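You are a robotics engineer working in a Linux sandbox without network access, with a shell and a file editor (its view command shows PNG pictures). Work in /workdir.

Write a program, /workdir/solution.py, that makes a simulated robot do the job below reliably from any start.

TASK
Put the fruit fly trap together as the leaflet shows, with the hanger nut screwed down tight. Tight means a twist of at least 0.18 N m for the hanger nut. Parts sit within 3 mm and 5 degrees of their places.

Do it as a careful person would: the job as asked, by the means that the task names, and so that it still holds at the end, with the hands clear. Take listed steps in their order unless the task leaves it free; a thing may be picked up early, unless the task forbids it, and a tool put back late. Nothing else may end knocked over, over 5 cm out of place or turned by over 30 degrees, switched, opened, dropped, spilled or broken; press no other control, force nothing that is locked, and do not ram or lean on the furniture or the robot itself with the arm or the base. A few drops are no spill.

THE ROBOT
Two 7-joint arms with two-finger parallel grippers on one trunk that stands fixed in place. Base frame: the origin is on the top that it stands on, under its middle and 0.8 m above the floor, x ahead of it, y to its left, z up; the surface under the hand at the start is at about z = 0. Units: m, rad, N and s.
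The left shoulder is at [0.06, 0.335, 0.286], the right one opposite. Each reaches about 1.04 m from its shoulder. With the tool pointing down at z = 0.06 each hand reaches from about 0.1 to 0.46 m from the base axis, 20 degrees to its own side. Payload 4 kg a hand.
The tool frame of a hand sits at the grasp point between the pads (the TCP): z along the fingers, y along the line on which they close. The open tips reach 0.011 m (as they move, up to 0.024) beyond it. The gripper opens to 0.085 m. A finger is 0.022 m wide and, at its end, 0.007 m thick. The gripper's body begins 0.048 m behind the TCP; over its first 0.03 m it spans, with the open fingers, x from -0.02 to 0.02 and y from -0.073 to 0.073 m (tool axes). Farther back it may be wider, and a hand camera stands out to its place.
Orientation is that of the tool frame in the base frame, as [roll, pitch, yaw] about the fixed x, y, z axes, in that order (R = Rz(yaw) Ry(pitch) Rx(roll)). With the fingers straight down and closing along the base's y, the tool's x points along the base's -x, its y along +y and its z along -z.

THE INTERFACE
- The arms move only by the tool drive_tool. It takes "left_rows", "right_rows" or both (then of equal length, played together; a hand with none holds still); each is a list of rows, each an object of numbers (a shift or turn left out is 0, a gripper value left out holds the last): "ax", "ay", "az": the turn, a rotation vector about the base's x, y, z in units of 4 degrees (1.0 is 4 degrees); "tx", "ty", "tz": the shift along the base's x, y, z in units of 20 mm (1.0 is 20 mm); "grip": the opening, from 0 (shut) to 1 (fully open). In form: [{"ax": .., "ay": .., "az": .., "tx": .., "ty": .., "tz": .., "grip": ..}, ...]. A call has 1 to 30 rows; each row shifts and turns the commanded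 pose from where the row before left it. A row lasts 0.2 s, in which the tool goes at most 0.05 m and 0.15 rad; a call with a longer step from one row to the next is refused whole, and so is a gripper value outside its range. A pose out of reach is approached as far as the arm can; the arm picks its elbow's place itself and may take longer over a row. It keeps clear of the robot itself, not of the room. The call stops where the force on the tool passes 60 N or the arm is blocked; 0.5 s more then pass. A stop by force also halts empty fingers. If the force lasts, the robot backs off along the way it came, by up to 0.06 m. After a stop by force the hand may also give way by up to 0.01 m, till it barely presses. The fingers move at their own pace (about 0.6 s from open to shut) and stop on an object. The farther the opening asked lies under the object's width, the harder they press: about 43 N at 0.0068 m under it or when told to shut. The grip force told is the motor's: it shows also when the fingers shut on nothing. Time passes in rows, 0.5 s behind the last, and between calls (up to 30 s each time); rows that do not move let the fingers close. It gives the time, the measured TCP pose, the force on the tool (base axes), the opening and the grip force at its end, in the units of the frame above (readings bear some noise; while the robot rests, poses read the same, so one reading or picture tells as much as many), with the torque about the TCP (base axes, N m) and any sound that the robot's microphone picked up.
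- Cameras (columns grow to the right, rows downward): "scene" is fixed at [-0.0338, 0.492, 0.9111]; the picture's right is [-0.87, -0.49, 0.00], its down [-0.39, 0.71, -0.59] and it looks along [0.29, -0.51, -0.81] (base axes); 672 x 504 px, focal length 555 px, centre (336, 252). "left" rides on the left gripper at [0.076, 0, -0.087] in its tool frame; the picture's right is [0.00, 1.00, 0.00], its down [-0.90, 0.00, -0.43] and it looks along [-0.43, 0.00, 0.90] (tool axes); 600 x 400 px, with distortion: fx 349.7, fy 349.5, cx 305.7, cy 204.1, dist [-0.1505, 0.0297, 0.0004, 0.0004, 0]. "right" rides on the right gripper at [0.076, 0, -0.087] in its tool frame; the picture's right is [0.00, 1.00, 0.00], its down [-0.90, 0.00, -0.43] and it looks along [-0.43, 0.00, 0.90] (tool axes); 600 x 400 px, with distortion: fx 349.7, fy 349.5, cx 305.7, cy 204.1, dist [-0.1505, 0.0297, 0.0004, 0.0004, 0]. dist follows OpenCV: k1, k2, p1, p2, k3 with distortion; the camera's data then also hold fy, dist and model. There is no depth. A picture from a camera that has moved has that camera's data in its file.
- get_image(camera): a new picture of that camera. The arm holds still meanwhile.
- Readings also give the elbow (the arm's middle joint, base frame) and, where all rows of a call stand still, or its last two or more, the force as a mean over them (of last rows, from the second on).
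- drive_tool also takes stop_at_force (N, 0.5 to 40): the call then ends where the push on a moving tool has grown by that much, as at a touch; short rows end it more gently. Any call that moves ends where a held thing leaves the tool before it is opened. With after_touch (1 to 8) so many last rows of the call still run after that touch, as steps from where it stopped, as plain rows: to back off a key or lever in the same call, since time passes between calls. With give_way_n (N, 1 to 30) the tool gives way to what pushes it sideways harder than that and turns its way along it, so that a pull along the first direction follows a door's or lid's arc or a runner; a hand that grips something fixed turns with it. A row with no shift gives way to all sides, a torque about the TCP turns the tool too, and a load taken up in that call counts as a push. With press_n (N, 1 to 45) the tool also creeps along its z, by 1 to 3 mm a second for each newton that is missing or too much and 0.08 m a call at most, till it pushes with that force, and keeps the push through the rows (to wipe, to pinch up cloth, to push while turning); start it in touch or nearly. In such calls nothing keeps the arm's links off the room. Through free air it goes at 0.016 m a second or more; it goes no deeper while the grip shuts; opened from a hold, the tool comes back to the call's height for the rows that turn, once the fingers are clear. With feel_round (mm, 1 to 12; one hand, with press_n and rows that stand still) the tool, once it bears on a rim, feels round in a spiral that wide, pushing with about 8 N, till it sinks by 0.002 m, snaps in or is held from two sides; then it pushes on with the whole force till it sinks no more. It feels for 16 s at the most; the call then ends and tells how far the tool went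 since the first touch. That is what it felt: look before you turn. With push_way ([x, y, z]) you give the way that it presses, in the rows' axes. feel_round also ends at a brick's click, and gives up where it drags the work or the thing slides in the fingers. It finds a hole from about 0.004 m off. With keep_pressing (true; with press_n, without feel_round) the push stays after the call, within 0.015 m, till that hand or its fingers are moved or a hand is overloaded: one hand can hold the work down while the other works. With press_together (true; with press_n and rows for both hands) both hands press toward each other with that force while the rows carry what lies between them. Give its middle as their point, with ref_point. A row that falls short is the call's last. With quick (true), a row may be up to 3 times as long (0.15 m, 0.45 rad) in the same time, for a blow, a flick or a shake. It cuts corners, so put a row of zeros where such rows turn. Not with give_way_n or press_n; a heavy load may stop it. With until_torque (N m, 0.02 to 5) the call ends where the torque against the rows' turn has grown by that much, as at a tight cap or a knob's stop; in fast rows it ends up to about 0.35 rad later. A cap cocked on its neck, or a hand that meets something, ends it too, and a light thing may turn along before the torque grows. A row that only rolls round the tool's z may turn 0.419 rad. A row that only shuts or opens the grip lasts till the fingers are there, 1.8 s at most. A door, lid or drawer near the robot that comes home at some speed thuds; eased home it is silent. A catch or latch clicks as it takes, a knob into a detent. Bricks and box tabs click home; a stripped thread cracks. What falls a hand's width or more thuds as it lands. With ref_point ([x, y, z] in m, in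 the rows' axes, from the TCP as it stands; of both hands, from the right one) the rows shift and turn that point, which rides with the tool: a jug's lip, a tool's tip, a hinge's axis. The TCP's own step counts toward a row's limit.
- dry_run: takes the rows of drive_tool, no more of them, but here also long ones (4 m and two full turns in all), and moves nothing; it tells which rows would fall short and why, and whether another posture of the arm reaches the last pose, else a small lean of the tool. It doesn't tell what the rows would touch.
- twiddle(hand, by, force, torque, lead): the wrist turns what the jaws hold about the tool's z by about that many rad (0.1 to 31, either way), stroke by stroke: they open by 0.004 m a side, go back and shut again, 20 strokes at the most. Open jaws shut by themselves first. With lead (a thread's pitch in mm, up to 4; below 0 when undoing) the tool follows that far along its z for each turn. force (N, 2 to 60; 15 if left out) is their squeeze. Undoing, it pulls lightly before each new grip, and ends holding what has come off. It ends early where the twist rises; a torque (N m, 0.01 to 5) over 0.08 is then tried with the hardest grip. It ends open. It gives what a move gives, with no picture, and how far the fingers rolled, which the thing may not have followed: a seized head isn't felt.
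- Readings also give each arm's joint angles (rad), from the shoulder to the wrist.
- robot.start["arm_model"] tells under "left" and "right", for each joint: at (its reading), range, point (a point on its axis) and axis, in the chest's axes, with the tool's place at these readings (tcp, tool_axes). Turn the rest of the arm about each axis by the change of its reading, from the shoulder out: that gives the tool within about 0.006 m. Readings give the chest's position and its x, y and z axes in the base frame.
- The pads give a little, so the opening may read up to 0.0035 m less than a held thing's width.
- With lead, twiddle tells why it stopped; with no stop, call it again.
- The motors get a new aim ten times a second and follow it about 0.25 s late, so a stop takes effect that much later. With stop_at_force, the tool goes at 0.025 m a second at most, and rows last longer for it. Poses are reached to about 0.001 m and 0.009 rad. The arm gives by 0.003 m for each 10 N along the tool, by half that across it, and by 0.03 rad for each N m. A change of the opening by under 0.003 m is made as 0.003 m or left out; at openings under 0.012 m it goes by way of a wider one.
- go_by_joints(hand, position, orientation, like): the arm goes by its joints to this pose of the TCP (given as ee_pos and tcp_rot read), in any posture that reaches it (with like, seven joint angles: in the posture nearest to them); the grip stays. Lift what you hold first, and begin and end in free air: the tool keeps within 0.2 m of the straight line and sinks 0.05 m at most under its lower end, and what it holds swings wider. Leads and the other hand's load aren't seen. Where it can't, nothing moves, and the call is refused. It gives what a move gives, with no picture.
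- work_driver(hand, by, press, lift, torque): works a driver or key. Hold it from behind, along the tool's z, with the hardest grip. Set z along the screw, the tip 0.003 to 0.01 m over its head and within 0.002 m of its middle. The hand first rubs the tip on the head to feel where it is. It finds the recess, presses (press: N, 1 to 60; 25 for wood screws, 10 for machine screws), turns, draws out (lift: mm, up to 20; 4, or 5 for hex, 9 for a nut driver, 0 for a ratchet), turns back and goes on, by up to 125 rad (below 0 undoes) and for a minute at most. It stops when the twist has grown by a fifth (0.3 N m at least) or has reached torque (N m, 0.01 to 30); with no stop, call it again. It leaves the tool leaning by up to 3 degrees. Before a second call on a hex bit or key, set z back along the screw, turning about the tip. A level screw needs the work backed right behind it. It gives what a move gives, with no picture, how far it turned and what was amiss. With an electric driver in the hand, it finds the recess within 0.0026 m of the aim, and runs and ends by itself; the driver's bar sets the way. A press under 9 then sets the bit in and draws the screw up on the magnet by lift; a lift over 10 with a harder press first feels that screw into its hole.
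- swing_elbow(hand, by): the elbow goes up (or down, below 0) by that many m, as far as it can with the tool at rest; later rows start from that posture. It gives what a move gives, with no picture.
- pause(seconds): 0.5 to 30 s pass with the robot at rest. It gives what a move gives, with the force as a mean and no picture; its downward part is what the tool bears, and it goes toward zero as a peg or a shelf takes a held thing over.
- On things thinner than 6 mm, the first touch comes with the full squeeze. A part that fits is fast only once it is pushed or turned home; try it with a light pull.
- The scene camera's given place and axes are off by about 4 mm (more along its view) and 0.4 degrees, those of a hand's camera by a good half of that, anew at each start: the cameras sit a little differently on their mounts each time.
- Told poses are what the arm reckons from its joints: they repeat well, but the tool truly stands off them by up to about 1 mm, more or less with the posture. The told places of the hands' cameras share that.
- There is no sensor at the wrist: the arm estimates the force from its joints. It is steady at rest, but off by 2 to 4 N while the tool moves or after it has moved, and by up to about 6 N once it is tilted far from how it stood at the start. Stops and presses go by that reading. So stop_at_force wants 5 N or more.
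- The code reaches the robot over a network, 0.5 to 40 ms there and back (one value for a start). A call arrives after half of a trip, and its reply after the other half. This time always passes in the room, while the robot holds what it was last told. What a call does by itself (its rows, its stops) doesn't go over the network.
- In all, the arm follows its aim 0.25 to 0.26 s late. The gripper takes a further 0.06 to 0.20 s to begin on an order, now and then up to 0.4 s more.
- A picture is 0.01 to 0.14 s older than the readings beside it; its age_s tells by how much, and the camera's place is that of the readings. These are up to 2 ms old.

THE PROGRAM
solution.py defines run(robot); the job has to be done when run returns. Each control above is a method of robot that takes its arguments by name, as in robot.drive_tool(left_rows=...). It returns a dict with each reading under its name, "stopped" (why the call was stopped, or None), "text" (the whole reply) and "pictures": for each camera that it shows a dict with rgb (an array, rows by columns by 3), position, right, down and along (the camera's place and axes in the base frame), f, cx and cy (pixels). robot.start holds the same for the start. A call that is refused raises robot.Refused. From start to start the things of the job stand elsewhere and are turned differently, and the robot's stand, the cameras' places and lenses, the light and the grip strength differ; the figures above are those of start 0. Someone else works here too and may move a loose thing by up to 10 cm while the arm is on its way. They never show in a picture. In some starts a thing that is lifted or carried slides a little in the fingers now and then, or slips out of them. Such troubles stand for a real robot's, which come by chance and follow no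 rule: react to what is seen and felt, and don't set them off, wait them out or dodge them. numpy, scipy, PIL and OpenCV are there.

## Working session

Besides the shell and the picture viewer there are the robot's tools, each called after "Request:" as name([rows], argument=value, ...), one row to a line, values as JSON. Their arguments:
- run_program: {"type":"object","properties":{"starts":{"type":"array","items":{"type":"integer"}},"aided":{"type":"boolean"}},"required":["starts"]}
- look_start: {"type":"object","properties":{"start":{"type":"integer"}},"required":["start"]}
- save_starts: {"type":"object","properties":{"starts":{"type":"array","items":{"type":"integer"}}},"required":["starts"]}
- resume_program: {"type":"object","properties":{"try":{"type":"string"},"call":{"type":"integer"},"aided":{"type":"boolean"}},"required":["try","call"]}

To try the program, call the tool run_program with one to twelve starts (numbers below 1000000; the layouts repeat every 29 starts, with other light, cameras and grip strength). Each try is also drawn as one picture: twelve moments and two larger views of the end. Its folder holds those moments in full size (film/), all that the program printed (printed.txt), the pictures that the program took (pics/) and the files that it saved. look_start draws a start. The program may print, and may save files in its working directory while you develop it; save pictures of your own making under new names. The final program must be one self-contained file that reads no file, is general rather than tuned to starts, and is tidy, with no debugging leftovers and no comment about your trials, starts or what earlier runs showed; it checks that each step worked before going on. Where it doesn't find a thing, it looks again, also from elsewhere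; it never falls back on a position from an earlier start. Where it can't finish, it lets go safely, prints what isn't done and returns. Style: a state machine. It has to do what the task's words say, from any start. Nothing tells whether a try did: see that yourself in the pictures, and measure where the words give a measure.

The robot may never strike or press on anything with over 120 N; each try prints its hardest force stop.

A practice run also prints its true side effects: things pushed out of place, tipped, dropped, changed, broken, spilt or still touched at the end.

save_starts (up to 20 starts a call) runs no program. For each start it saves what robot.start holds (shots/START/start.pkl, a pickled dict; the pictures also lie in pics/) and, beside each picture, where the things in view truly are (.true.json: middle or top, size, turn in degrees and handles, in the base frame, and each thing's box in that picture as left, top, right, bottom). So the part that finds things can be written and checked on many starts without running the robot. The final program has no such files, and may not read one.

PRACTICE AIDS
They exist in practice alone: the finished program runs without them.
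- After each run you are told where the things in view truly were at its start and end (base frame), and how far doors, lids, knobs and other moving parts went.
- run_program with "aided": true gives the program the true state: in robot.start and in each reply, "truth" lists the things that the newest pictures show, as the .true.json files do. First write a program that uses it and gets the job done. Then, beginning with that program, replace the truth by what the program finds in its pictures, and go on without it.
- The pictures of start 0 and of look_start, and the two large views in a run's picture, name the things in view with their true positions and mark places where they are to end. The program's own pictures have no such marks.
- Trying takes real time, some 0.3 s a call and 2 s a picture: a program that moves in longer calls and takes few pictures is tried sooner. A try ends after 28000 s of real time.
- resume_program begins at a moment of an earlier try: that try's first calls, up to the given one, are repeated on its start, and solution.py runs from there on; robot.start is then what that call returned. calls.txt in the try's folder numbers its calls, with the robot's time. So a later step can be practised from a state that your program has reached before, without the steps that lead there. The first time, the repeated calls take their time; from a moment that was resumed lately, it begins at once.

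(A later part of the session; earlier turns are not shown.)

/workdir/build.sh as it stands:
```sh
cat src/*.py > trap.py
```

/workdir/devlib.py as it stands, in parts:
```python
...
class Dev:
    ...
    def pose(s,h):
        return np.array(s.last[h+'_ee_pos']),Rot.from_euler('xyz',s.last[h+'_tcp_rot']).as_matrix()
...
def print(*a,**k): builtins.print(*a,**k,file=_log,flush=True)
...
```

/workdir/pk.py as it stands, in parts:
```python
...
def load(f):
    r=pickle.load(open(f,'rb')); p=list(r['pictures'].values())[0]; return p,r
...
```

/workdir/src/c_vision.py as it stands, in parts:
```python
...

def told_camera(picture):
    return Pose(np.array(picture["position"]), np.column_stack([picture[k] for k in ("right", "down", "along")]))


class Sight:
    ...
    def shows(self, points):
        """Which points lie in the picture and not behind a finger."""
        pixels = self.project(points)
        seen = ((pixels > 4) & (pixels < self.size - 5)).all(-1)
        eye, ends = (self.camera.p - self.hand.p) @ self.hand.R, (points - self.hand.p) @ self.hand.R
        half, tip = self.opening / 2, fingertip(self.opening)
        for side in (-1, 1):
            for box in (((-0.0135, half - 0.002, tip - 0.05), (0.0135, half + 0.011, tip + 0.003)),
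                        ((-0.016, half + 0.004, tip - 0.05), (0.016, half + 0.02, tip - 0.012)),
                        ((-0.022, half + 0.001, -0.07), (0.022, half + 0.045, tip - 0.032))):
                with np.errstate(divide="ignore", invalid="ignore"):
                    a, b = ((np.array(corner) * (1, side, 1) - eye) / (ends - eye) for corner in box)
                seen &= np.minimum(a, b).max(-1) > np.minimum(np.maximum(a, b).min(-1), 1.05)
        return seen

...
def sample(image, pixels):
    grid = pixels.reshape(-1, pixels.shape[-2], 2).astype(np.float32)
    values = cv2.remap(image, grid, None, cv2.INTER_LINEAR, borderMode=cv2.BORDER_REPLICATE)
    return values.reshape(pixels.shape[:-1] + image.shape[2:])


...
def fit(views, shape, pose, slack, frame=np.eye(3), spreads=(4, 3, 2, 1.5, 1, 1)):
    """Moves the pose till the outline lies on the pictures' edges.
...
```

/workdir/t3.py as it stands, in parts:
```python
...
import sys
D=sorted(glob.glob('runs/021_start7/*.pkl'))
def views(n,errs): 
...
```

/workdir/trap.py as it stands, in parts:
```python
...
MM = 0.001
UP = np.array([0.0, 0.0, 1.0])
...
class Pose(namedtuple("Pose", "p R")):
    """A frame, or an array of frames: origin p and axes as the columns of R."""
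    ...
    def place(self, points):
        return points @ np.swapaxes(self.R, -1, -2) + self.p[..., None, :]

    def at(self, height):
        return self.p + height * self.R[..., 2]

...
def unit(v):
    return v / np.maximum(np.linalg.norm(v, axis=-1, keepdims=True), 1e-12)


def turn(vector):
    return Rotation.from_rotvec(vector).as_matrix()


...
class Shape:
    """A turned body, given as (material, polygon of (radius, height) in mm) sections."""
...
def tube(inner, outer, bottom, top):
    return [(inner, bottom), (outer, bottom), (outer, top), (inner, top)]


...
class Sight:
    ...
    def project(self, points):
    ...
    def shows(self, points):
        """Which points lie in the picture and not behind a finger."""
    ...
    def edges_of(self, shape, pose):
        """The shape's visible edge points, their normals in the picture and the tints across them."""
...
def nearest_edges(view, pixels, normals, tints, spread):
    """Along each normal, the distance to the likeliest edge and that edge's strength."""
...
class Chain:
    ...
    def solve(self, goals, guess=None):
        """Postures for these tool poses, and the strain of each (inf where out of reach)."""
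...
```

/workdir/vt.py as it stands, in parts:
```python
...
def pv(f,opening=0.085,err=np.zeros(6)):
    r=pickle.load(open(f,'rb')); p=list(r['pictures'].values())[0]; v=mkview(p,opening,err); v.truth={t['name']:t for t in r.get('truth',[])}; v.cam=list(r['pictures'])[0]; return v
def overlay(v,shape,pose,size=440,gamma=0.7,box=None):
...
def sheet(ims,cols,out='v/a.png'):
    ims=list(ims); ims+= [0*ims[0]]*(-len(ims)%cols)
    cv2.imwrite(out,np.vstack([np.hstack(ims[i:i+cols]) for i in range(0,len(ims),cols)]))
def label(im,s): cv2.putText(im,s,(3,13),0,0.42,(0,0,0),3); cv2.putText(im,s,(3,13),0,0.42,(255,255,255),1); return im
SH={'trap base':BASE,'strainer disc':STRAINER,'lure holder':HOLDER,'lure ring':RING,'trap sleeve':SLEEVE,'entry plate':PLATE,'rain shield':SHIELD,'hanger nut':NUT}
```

View /workdir/v/a.png

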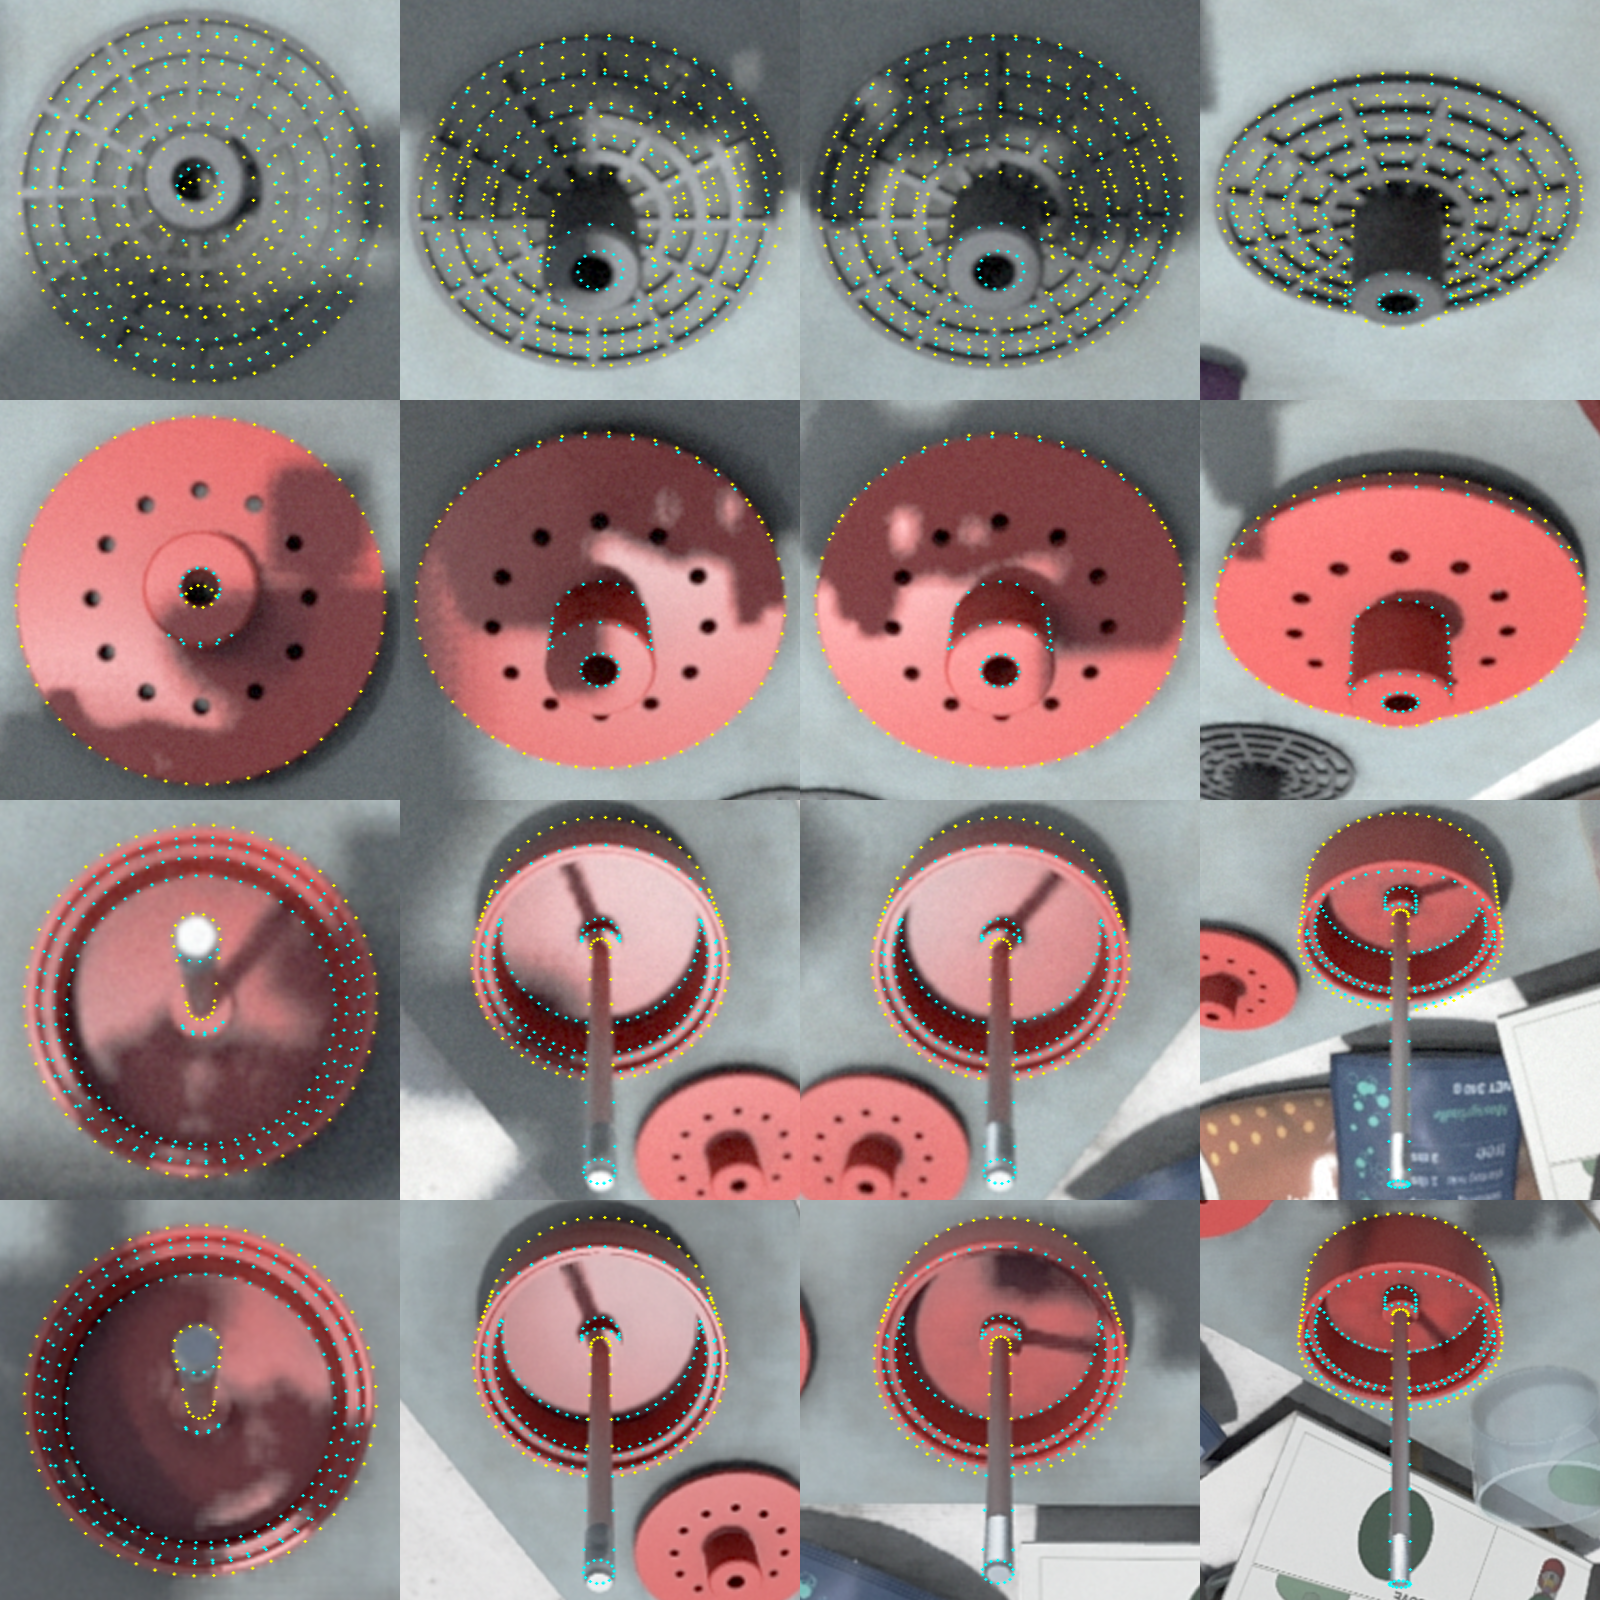

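```bash
cd /workdir; cat > t4.py <<'E'
from vt import *
from scipy.spatial import cKDTree
dims=dict(bR=49,bH=37,bri=45.5,bL=30,brl=42,bF=4,bB=8,bBH=16,rod=4,rodH=157,
 sb=4.5,sh=10.5,sH=24,sR=40,sRi=37,sT=2.5,
 hb=4.5,hR=21,hH=20,hri=18,hF=3, rb=4.5,rR=15,rH=32, vi=41.5,vR=44.5,vH=68,
 pb=4.5,pR=48,p0=6,p1=9,ph=13,pH=32, db=4.5,dR=58,dE=2,dh=12.5,dC=20,dH=36)
def shapes(d):
    g=type('o',(),d)
    return {'trap base':Shape(("red",[(0,0),(g.bR,0),(g.bR,g.bH),(g.bri,g.bH),(g.bri,g.bL),(g.brl,g.bL),(g.brl,g.bF),(g.bB,g.bF),(g.bB,g.bBH),(0,g.bBH)]),("steel",tube(0,g.rod,g.bBH,g.rodH))),
    'strainer disc':Shape(("black",tube(g.sb,g.sh,0,g.sH)),("black",tube(g.sRi,g.sR,0,g.sT))),
    'lure holder':Shape(("yellow",[(g.hb,0),(g.hR,0),(g.hR,g.hH),(g.hri,g.hH),(g.hri,g.hF),(g.hb,g.hF)])),
    'lure ring':Shape(("purple",tube(g.rb,g.rR,0,g.rH))),'trap sleeve':Shape(("clear",tube(g.vi,g.vR,0,g.vH))),
    'entry plate':Shape(("red",[(g.pb,0),(41.5,0),(41.5,g.p0),(g.pR,g.p0),(g.pR,g.p1),(g.ph,g.p1),(g.ph,g.pH),(g.pb,g.pH)])),
    'rain shield':Shape(("green",[(g.db,14),(55,0),(g.dR,0),(g.dR,g.dE),(g.dh,g.dC),(g.dh,g.dH),(g.db,g.dH)]))}
fixed={'rodH':.05,'sH':.2,'hH':.2,'rH':.2,'vH':.2,'pH':.2,'dH':.2}
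XY7={'strainer disc':(.2853,-.195),'entry plate':(.285,-.075),'trap base':(.285,.055),'lure ring':(.243,-.288),'trap sleeve':(.295,.193),'rain shield':(.295,.318)}
XY14={'strainer disc':(.285,-.195),'entry plate':(.278,-.082),'trap base':(.285,.055),'lure holder':(.33,-.288),'trap sleeve':(.285,.183),'rain shield':(.295,.318)}
data=[(7,f,XY7) for f in sorted(glob.glob('runs/021_start7/*.pkl'))]+[(14,f,XY14) for f in sorted(glob.glob('runs/005_start14/*.pkl'))]
x={}; sig={}
def par(k,v,s):
    if k not in x: x[k]=np.array(v,float); sig[k]=(np.array(v,float),np.array(s,float))
for k,v in dims.items(): par(k,[v],[fixed.get(k,1.5)])
V=[]
for s,f,XY in data:
    v=pv(f); par((s,v.cam),np.zeros(6),[.0025]*3+[.004]*3); par(f,np.zeros(6),[.0004]*3+[.0008]*3); V.append(v); v.base=v.camera
    for n in XY: par((s,n),XY[n],[.001,.001])
x[(7,'left')][:]=[-.0016,-.0019,-.002,0,.006,.003]; x[(7,'right')][:]=[.0004,.001,-.0015,-.005,.0015,.004]
idx={};o=0
for k in x: idx[k]=slice(o,o+len(x[k])); o+=len(x[k])
def setcam(v,e): v.camera=v.base@Pose(e[:3],turn(e[3:]))
for it,spread in enumerate((4,4,3,3,2,2,1.5,1.5,1,1,1,1,1,1)):
    d={k:x[k][0] for k in dims}; S=shapes(d); dS={}
    for k in dims:
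        S2=shapes({**d,k:d[k]+1e-5})
        for n in S:
            g=(S2[n].ring_points-S[n].ring_points)/1e-5
            if np.abs(g).max()>0: dS.setdefault(n,{})[k]=g
    H=np.zeros((o,o)); b=np.zeros(o); ims=[]
    for (s,f,XY),v in zip(data,V):
        e=x[(s,v.cam)]+x[f]
        for n in XY:
            setcam(v,e); pose=Pose(np.r_[x[(s,n)],.015],np.eye(3))
            if not v.shows(pose.at(.01)[None])[0] or np.linalg.norm(pose.p-v.camera.p)>.36: continue
            pts,nr,ti=v.edges_of(S[n],pose); dist,j=cKDTree(S[n].ring_points).query(pts); ring=dist<1e-9
            P=pose.place(pts); px=v.project(P); off,st=nearest_edges(v,px,nr,ti,spread)
            J=np.zeros((len(P),o)); G=np.stack([((v.project(P+1e-5*a)-px)*nr).sum(1)/1e-5 for a in np.eye(3)],1)
            J[:,idx[(s,n)]]=G[:,:2]
            for k,g in dS[n].items(): J[:,idx[k].start]=(G*g[j]).sum(1)*ring
            if n=='trap base': rodp=~ring&(np.hypot(*pts[:,:2].T)<.005); J[rodp,idx['rod'].start]=(G[rodp,:2]*unit(pts[rodp,:2])).sum(1)*1e-3; ring=ring|rodp
            for i in range(6):
                setcam(v,e+1e-5*np.eye(6)[i]); J[:,idx[f].start+i]=J[:,idx[(s,v.cam)].start+i]=((v.project(P)-px)*nr).sum(1)/1e-5
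            w=st*ring/(1+(off/(.6*spread))**2)**2*np.where(ti.any(1),1,.5)*(.2 if n in('strainer disc','trap sleeve') and it<8 else 1)
            H+=J.T*w@J; b+=J.T*w@off
            setcam(v,e)
    for k in x:
        H[idx[k],idx[k]]+=np.diag(1/sig[k][1]**2); b[idx[k]]+=(sig[k][0]-x[k])/sig[k][1]**2
    st=np.linalg.solve(H,b)
    for k in x: x[k]+=st[idx[k]]*(1.3 if it>2 else 1)
print({k:round(x[k][0],2) for k in dims})
for k in x:
    if isinstance(k,tuple): print(k,np.round(x[k]*1e3,1))
print('per view rms',np.round(np.sqrt(np.mean([x[f]**2 for _,f,_ in data],0))*1e3,2))
pickle.dump(x,open('bundle.pkl','wb'))
ims=[]
for (s,f,XY),v in zip(data,V):
    for key,n in (('12_base','trap base'),('base_a','trap base'),('13_base','trap base'),('holder_a','lure holder'),('plate_b','entry plate'),('26_shield','rain shield'),('23_sleeve','trap sleeve'),('disc_b','strainer disc'),('14_ring','lure ring')):
        if key in f: setcam(v,x[(s,v.cam)]+x[f]); ims.append(overlay(v,S[n],Pose(np.r_[x[(s,n)],.015],np.eye(3)),500))
sheet(ims,3)
E
python3 t4.py
```

```text
{'bR': np.float64(48.91), 'bH': np.float64(35.35), 'bri': np.float64(46.31), 'bL': np.float64(28.89), 'brl': np.float64(42.37), 'bF': np.float64(4.5), 'bB': np.float64(9.16), 'bBH': np.float64(15.73), 'rod': np.float64(3.69), 'rodH': np.float64(157.0), 'sb': np.float64(4.27), 'sh': np.float64(10.28), 'sH': np.float64(23.63), 'sR': np.float64(40.56), 'sRi': np.float64(37.01), 'sT': np.float64(0.11), 'hb': np.float64(4.43), 'hR': np.float64(20.6), 'hH': np.float64(19.89), 'hri': np.float64(17.83), 'hF': np.float64(2.65), 'rb': np.float64(4.31), 'rR': np.float64(14.36), 'rH': np.float64(31.8), 'vi': np.float64(41.81), 'vR': np.float64(44.24), 'vH': np.float64(68.0), 'pb': np.float64(4.24), 'pR': np.float64(48.13), 'p0': np.float64(8.78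), 'p1': np.float64(8.79), 'ph': np.float64(12.61), 'pH': np.float64(31.77), 'db': np.float64(4.32), 'dR': np.float64(57.76), 'dE': np.float64(2.32), 'dh': np.float64(11.08), 'dC': np.float64(16.1), 'dH': np.float64(35.84)}
(7, 'right') [ 1.7  1.6  1.1 -0.4 -4.7  8.5]
(7, 'strainer disc') [ 284.6 -195.1]
(7, 'entry plate') [284.6 -75.1]
(7, 'trap base') [284.7  54.8]
(7, 'lure ring') [ 242.4 -287.9]
(7, 'trap sleeve') [294.6 193.1]
(7, 'rain shield') [294.6 317.8]
(7, 'left') [ 1.2 -1.6 -3.1 -2.3  4.1 -1.2]
(14, 'left') [-1.4  2.5  1.4 -1.9  1.6  2.2]
(14, 'strainer disc') [ 284.6 -194.9]
(14, 'entry plate') [277.4 -81.8]
(14, 'trap base') [284.4  55.1]
(14, 'lure holder') [ 329.4 -288.3]
(14, 'trap sleeve') [286.6 182.8]
(14, 'rain shield') [294.2 318.2]
(14, 'right') [ 1.  -0.2  5.  -1.1  1.1  1.4]
per view rms [0.18 0.23 0.15 0.21 0.17 0.14]
```

View /workdir/v/a.png

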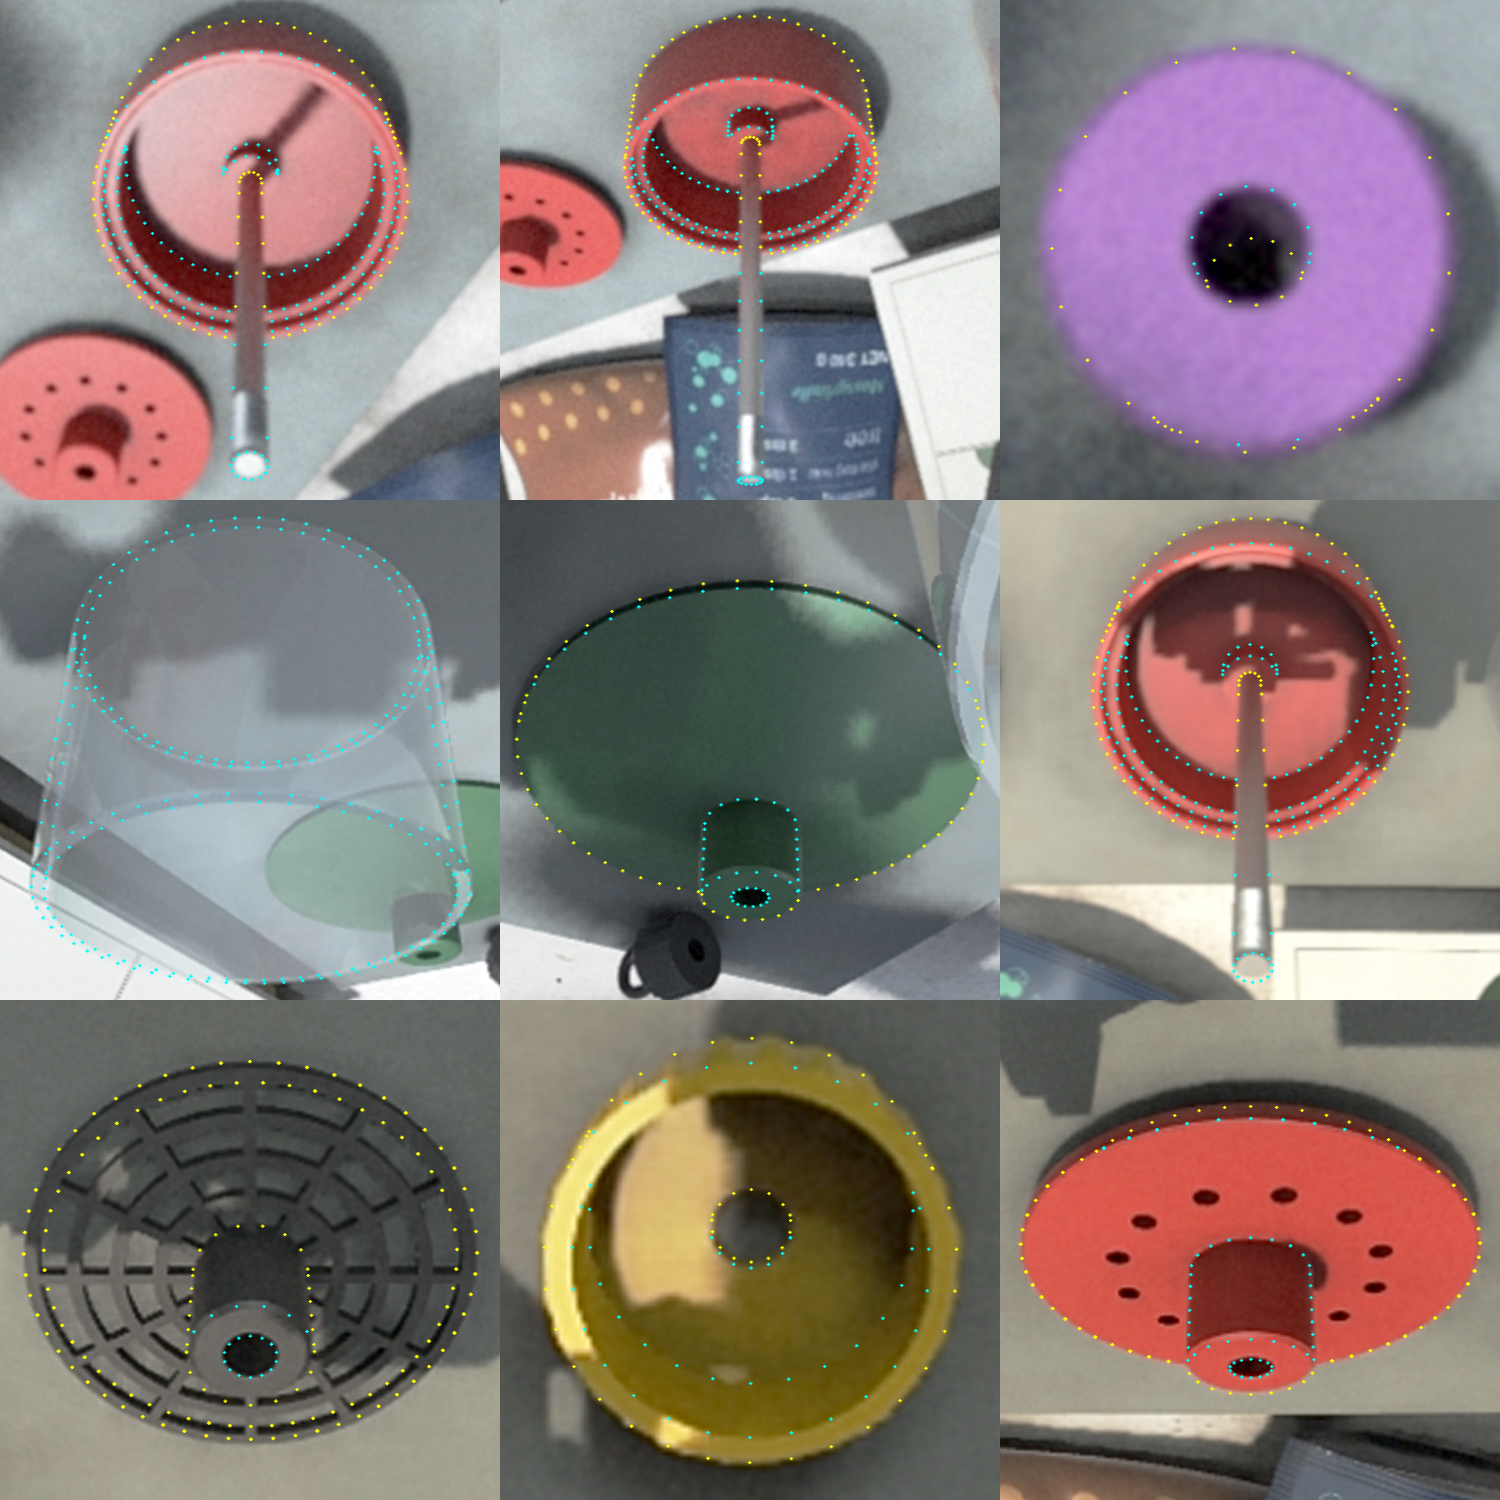

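```bash
cd /workdir; ls runs/00[6-9]*/*.pkl runs/01[0-3]*/*.pkl | grep -E 'held|over' | tr '\n' ' '; python3 - <<'E'
from vt import *
import itertools
fs=[f for f in sorted(glob.glob('runs/00[6-9]*/*.pkl')+glob.glob('runs/01[0-3]*/*.pkl')) if 'over' in f][-9:]
ims=[]
W={'str':.0201,'hol':.041,'rin':.0287,'sle':.0045,'pla':.0245,'shi':.024,'dis':.0201,'ove':.0201}
for f in fs:
    v=pv(f,W.get(f.split('/')[-1][:3],.02))
    im=(255*(v.picture['rgb'][:,:,::-1]/255.)**.7).astype(np.uint8).copy()
    uu,vv=np.meshgrid(np.arange(600),np.arange(400)); fl=np.stack([(uu-v.centre[0])/v.focal[0],(vv-v.centre[1])/v.focal[1]],-1).reshape(-1,1,2)
    r=np.c_[cv2.undistortPoints(fl,np.eye(3),v.lens).reshape(-1,2),np.ones(len(fl))]@v.camera.R.T
    m=v.shows(v.camera.p+0.3*r).reshape(400,600).astype(np.uint8)
    cv2.drawContours(im,cv2.findContours(m,cv2.RETR_LIST,cv2.CHAIN_APPROX_NONE)[0],-1,(0,255,255),1)
    ims.append(label(im,f[5:]))
sheet(ims,3)
E
```

```text
runs/006_start14/held.pkl runs/006_start14/over.pkl runs/008_start14/holder_held.pkl runs/008_start14/strainer_held.pkl runs/008_start14/strainer_over.pkl runs/009_start14/holder_over.pkl runs/009_start14/ring_held.pkl runs/010_start14/lure ring_over.pkl runs/011_start14/lure ring_over.pkl runs/011_start14/sleeve_held.pkl runs/011_start14/sleeve_over.pkl runs/013_start14/plate_held.pkl runs/013_start14/plate_over.pkl runs/013_start14/shield_held.pkl runs/013_start14/shield_over.pkl runs/013_start14/sleeve_over.pkl 
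```

View /workdir/v/a.png

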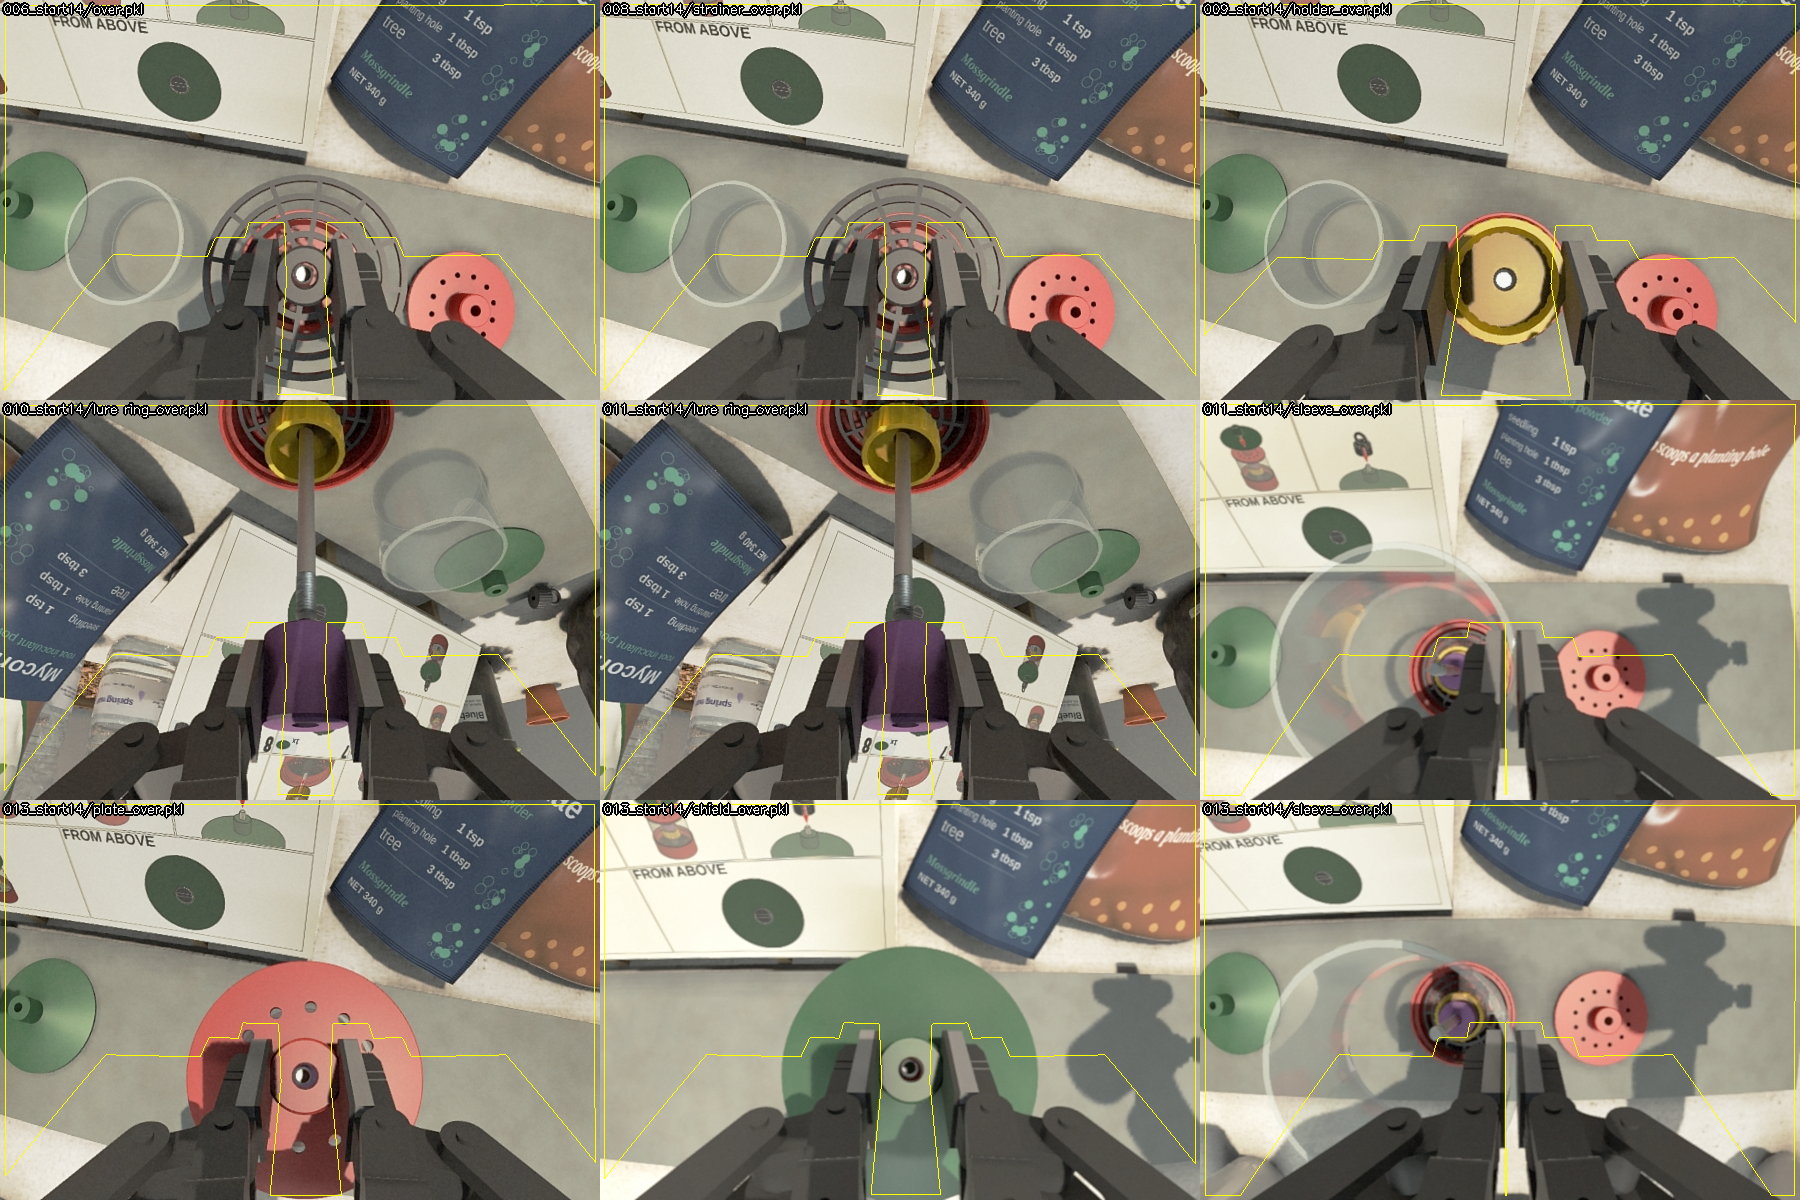

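```bash
cd /workdir; grep -n -i "sleeve\|hl(" runs/013_start14/solution.py | head -8; python3 - <<'E'
from vt import *
x=pickle.load(open('bundle.pkl','rb'))
for f in ('runs/005_start14/disc_a.pkl','runs/005_start14/holder_a.pkl'):
    v=pv(f,err=x[(14,'right')]+x[f]); c=np.r_[x[(14,'strainer disc')],.0175]
    r=np.arange(10,43,.5); a=np.radians(np.arange(0,360,2))
    P=c+np.stack([r[:,None]*np.cos(a),r[:,None]*np.sin(a),0*r[:,None]*a],-1)*1e-3
    I=sample(v.picture['rgb'].astype(np.float32),v.project(P)).mean(-1)
    print(' '.join('%g:%d'%(rr,i) for rr,i in zip(r,np.median(I,1))))
v=pv('runs/008_start14/strainer_held.pkl',.0201,err=x[(14,'right')])
t=v.truth['strainer disc']; 
S=Shape(("black",tube(4.3,10.3,0,24)),("black",tube(37,40,0,2.5)))
r0=fit([v],S,Pose(np.array(t['centre'])-.012*UP,np.eye(3)),(.002,.002,.002,1,1,.01)); print(r0.pose.p-t['centre'],r0.support)
r=np.arange(10,43,.5); a=np.radians(np.arange(0,360,2))
P=r0.pose.at(.0025)+np.stack([r[:,None]*np.cos(a),r[:,None]*np.sin(a),0*r[:,None]*a],-1)*1e-3
I=sample(v.picture['rgb'].astype(np.float32),v.project(P)).mean(-1); m=v.shows(P)
print(' '.join('%g:%d'%(rr,np.median(i[k]) if k.any() else 0) for rr,i,k in zip(r,I,m)))
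E
python3 - <<'E'
s=open('/workdir/src/c_vision.py').read()
old=s[s.index("            for box in (((-0.0135"):s.index("                seen &= np.minimum(a, b)")]
new='''            for thick, inner, outer, back, front in FINGER_BOXES:
                box = np.array([(-thick, side * (half + inner), tip - back), (thick, side * (half + outer), tip - front)])
                with np.errstate(divide="ignore", invalid="ignore"):
                    a, b = ((corner - eye) / (ends - eye) for corner in box)
'''
s=s.replace(old,new)
s=s.replace('''def told_camera(picture):''','''# A finger as boxes: half thickness, from and to outward of its pad, from and to behind its tip.
FINGER_BOXES = np.array([(12, -0.5, 9.5, 45, -1.5), (12, 0, 16, 45, 10), (15, 0, 25, 62, 37), (12, 15, 38, 90, 45),
                         (12, 30, 55, 95, 56), (21, -1, 22, 95, 52)]) * MM


def told_camera(picture):''')
open('/workdir/src/c_vision.py','w').write(s)
E
sh build.sh; cat > t5.py <<'E'
from vt import *
x=pickle.load(open('bundle.pkl','rb'))
def masked(v):
    im=(255*(v.picture['rgb'][:,:,::-1]/255.)**.6).astype(np.uint8).copy()
    uu,vv=np.meshgrid(np.arange(600),np.arange(400)); fl=np.stack([(uu-v.centre[0])/v.focal[0],(vv-v.centre[1])/v.focal[1]],-1).reshape(-1,1,2)
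    r=np.c_[cv2.undistortPoints(fl,np.eye(3),v.lens).reshape(-1,2),np.ones(len(fl))]@v.camera.R.T
    m=v.shows(v.camera.p+0.3*r).reshape(400,600).astype(np.uint8)
    cv2.drawContours(im,cv2.findContours(m,cv2.RETR_LIST,cv2.CHAIN_APPROX_NONE)[0],-1,(0,255,255),1); return im[150:]
ims=[masked(pv(f,w,x[(14,c)])) for f,w,c in (('runs/008_start14/strainer_held.pkl',.0201,'right'),('runs/005_start14/disc_a.pkl',.085,'right'),('runs/020_start14/eye2.pkl',.0048,'left'),('runs/017_start14/nut6.pkl',.0425,'left'))]
sheet(ims,2,'v/b.png')
E
python3 t5.py
```

```text
6:    R=hl(60,lean); p=c+R[:,1]*0.0438-up(0.018)-R@[0,0,0.0244]
8:    d.mv(h,p+up(0.19)); G=d.held(h,'trap sleeve')
9:    R=hl(0,lean); b=np.array([0.285,0.055,0.172+0.034+0.02])
10:    d.gj(h,b-R@G,R); d.pic(h,'sleeve_over'); G=d.held(h,'trap sleeve')
11:    d.mv(h,b-R@G-up(0.125),R,step=0.01,stop_at_force=6); d.pic(h,'sleeve_near'); d.truth('sleeve',h)
12:    d.mv(h,b-R@G-up(0.16),R,step=0.002,stop_at_force=6); d.pic(h,'sleeve_down'); d.truth('sleeve',h)
13:    d.grip(h,0.2); d.mv(h,d.cmd[h][0]+up(0.12)); d.truth('trap',h); d.pic(h,'sleeve_done')
14:    d.gj(h,[0.30,0.35,0.3],hl(0,0))
10:34 10.5:33 11:33 11.5:33 12:34 12.5:34 13:34 13.5:32 14:30 14.5:29 15:29 15.5:30 16:31 16.5:31 17:32 17.5:33 18:33 18.5:35 19:36 19.5:37 20:36 20.5:35 21:32 21.5:26 22:23 22.5:29 23:32 23.5:33 24:33 24.5:34 25:37 25.5:40 26:41 26.5:42 27:42 27.5:42 28:41 28.5:35 29:28 29.5:23 30:31 30.5:34 31:35 31.5:35 32:35 32.5:39 33:43 33.5:45 34:45 34.5:45 35:45 35.5:44 36:39 36.5:32 37:25 37.5:30 38:34 38.5:36 39:35 39.5:38 40:49 40.5:57 41:60 41.5:61 42:61 42.5:62
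10:33 10.5:46 11:51 11.5:58 12:63 12.5:64 13:65 13.5:65 14:63 14.5:62 15:63 15.5:65 16:65 16.5:65 17:66 17.5:64 18:66 18.5:67 19:72 19.5:72 20:71 20.5:69 21:66 21.5:62 22:60 22.5:63 23:66 23.5:65 24:66 24.5:72 25:69 25.5:70 26:73 26.5:78 27:79 27.5:73 28:67 28.5:60 29:46 29.5:44 30:62 30.5:67 31:66 31.5:66 32:72 32.5:74 33:73 33.5:77 34:81 34.5:80 35:75 35.5:66 36:52 36.5:47 37:43 37.5:58 38:67 38.5:66 39:66 39.5:75 40:89 40.5:104 41:107 41.5:109 42:111 42.5:113
[-0.00041086 -0.00065246 -0.01451685] 0.4781061367198779
10:96 10.5:92 11:64 11.5:66 12:71 12.5:83 13:96 13.5:108 14:104 14.5:93 15:94 15.5:94 16:93 16.5:96 17:99 17.5:101 18:104 18.5:104 19:107 19.5:109 20:105 20.5:105 21:100 21.5:90 22:90 22.5:94 23:84 23.5:92 24:99 24.5:99 25:101 25.5:106 26:109 26.5:121 27:124 27.5:123 28:121 28.5:121 29:121 29.5:108 30:91 30.5:91 31:89 31.5:89 32:101 32.5:106 33:110 33.5:110 34:112 34.5:120 35:122 35.5:121 36:119 36.5:110 37:99 37.5:79 38:84 38.5:86 39:81 39.5:89 40:105 40.5:107 41:110 41.5:118 42:121 42.5:131
```

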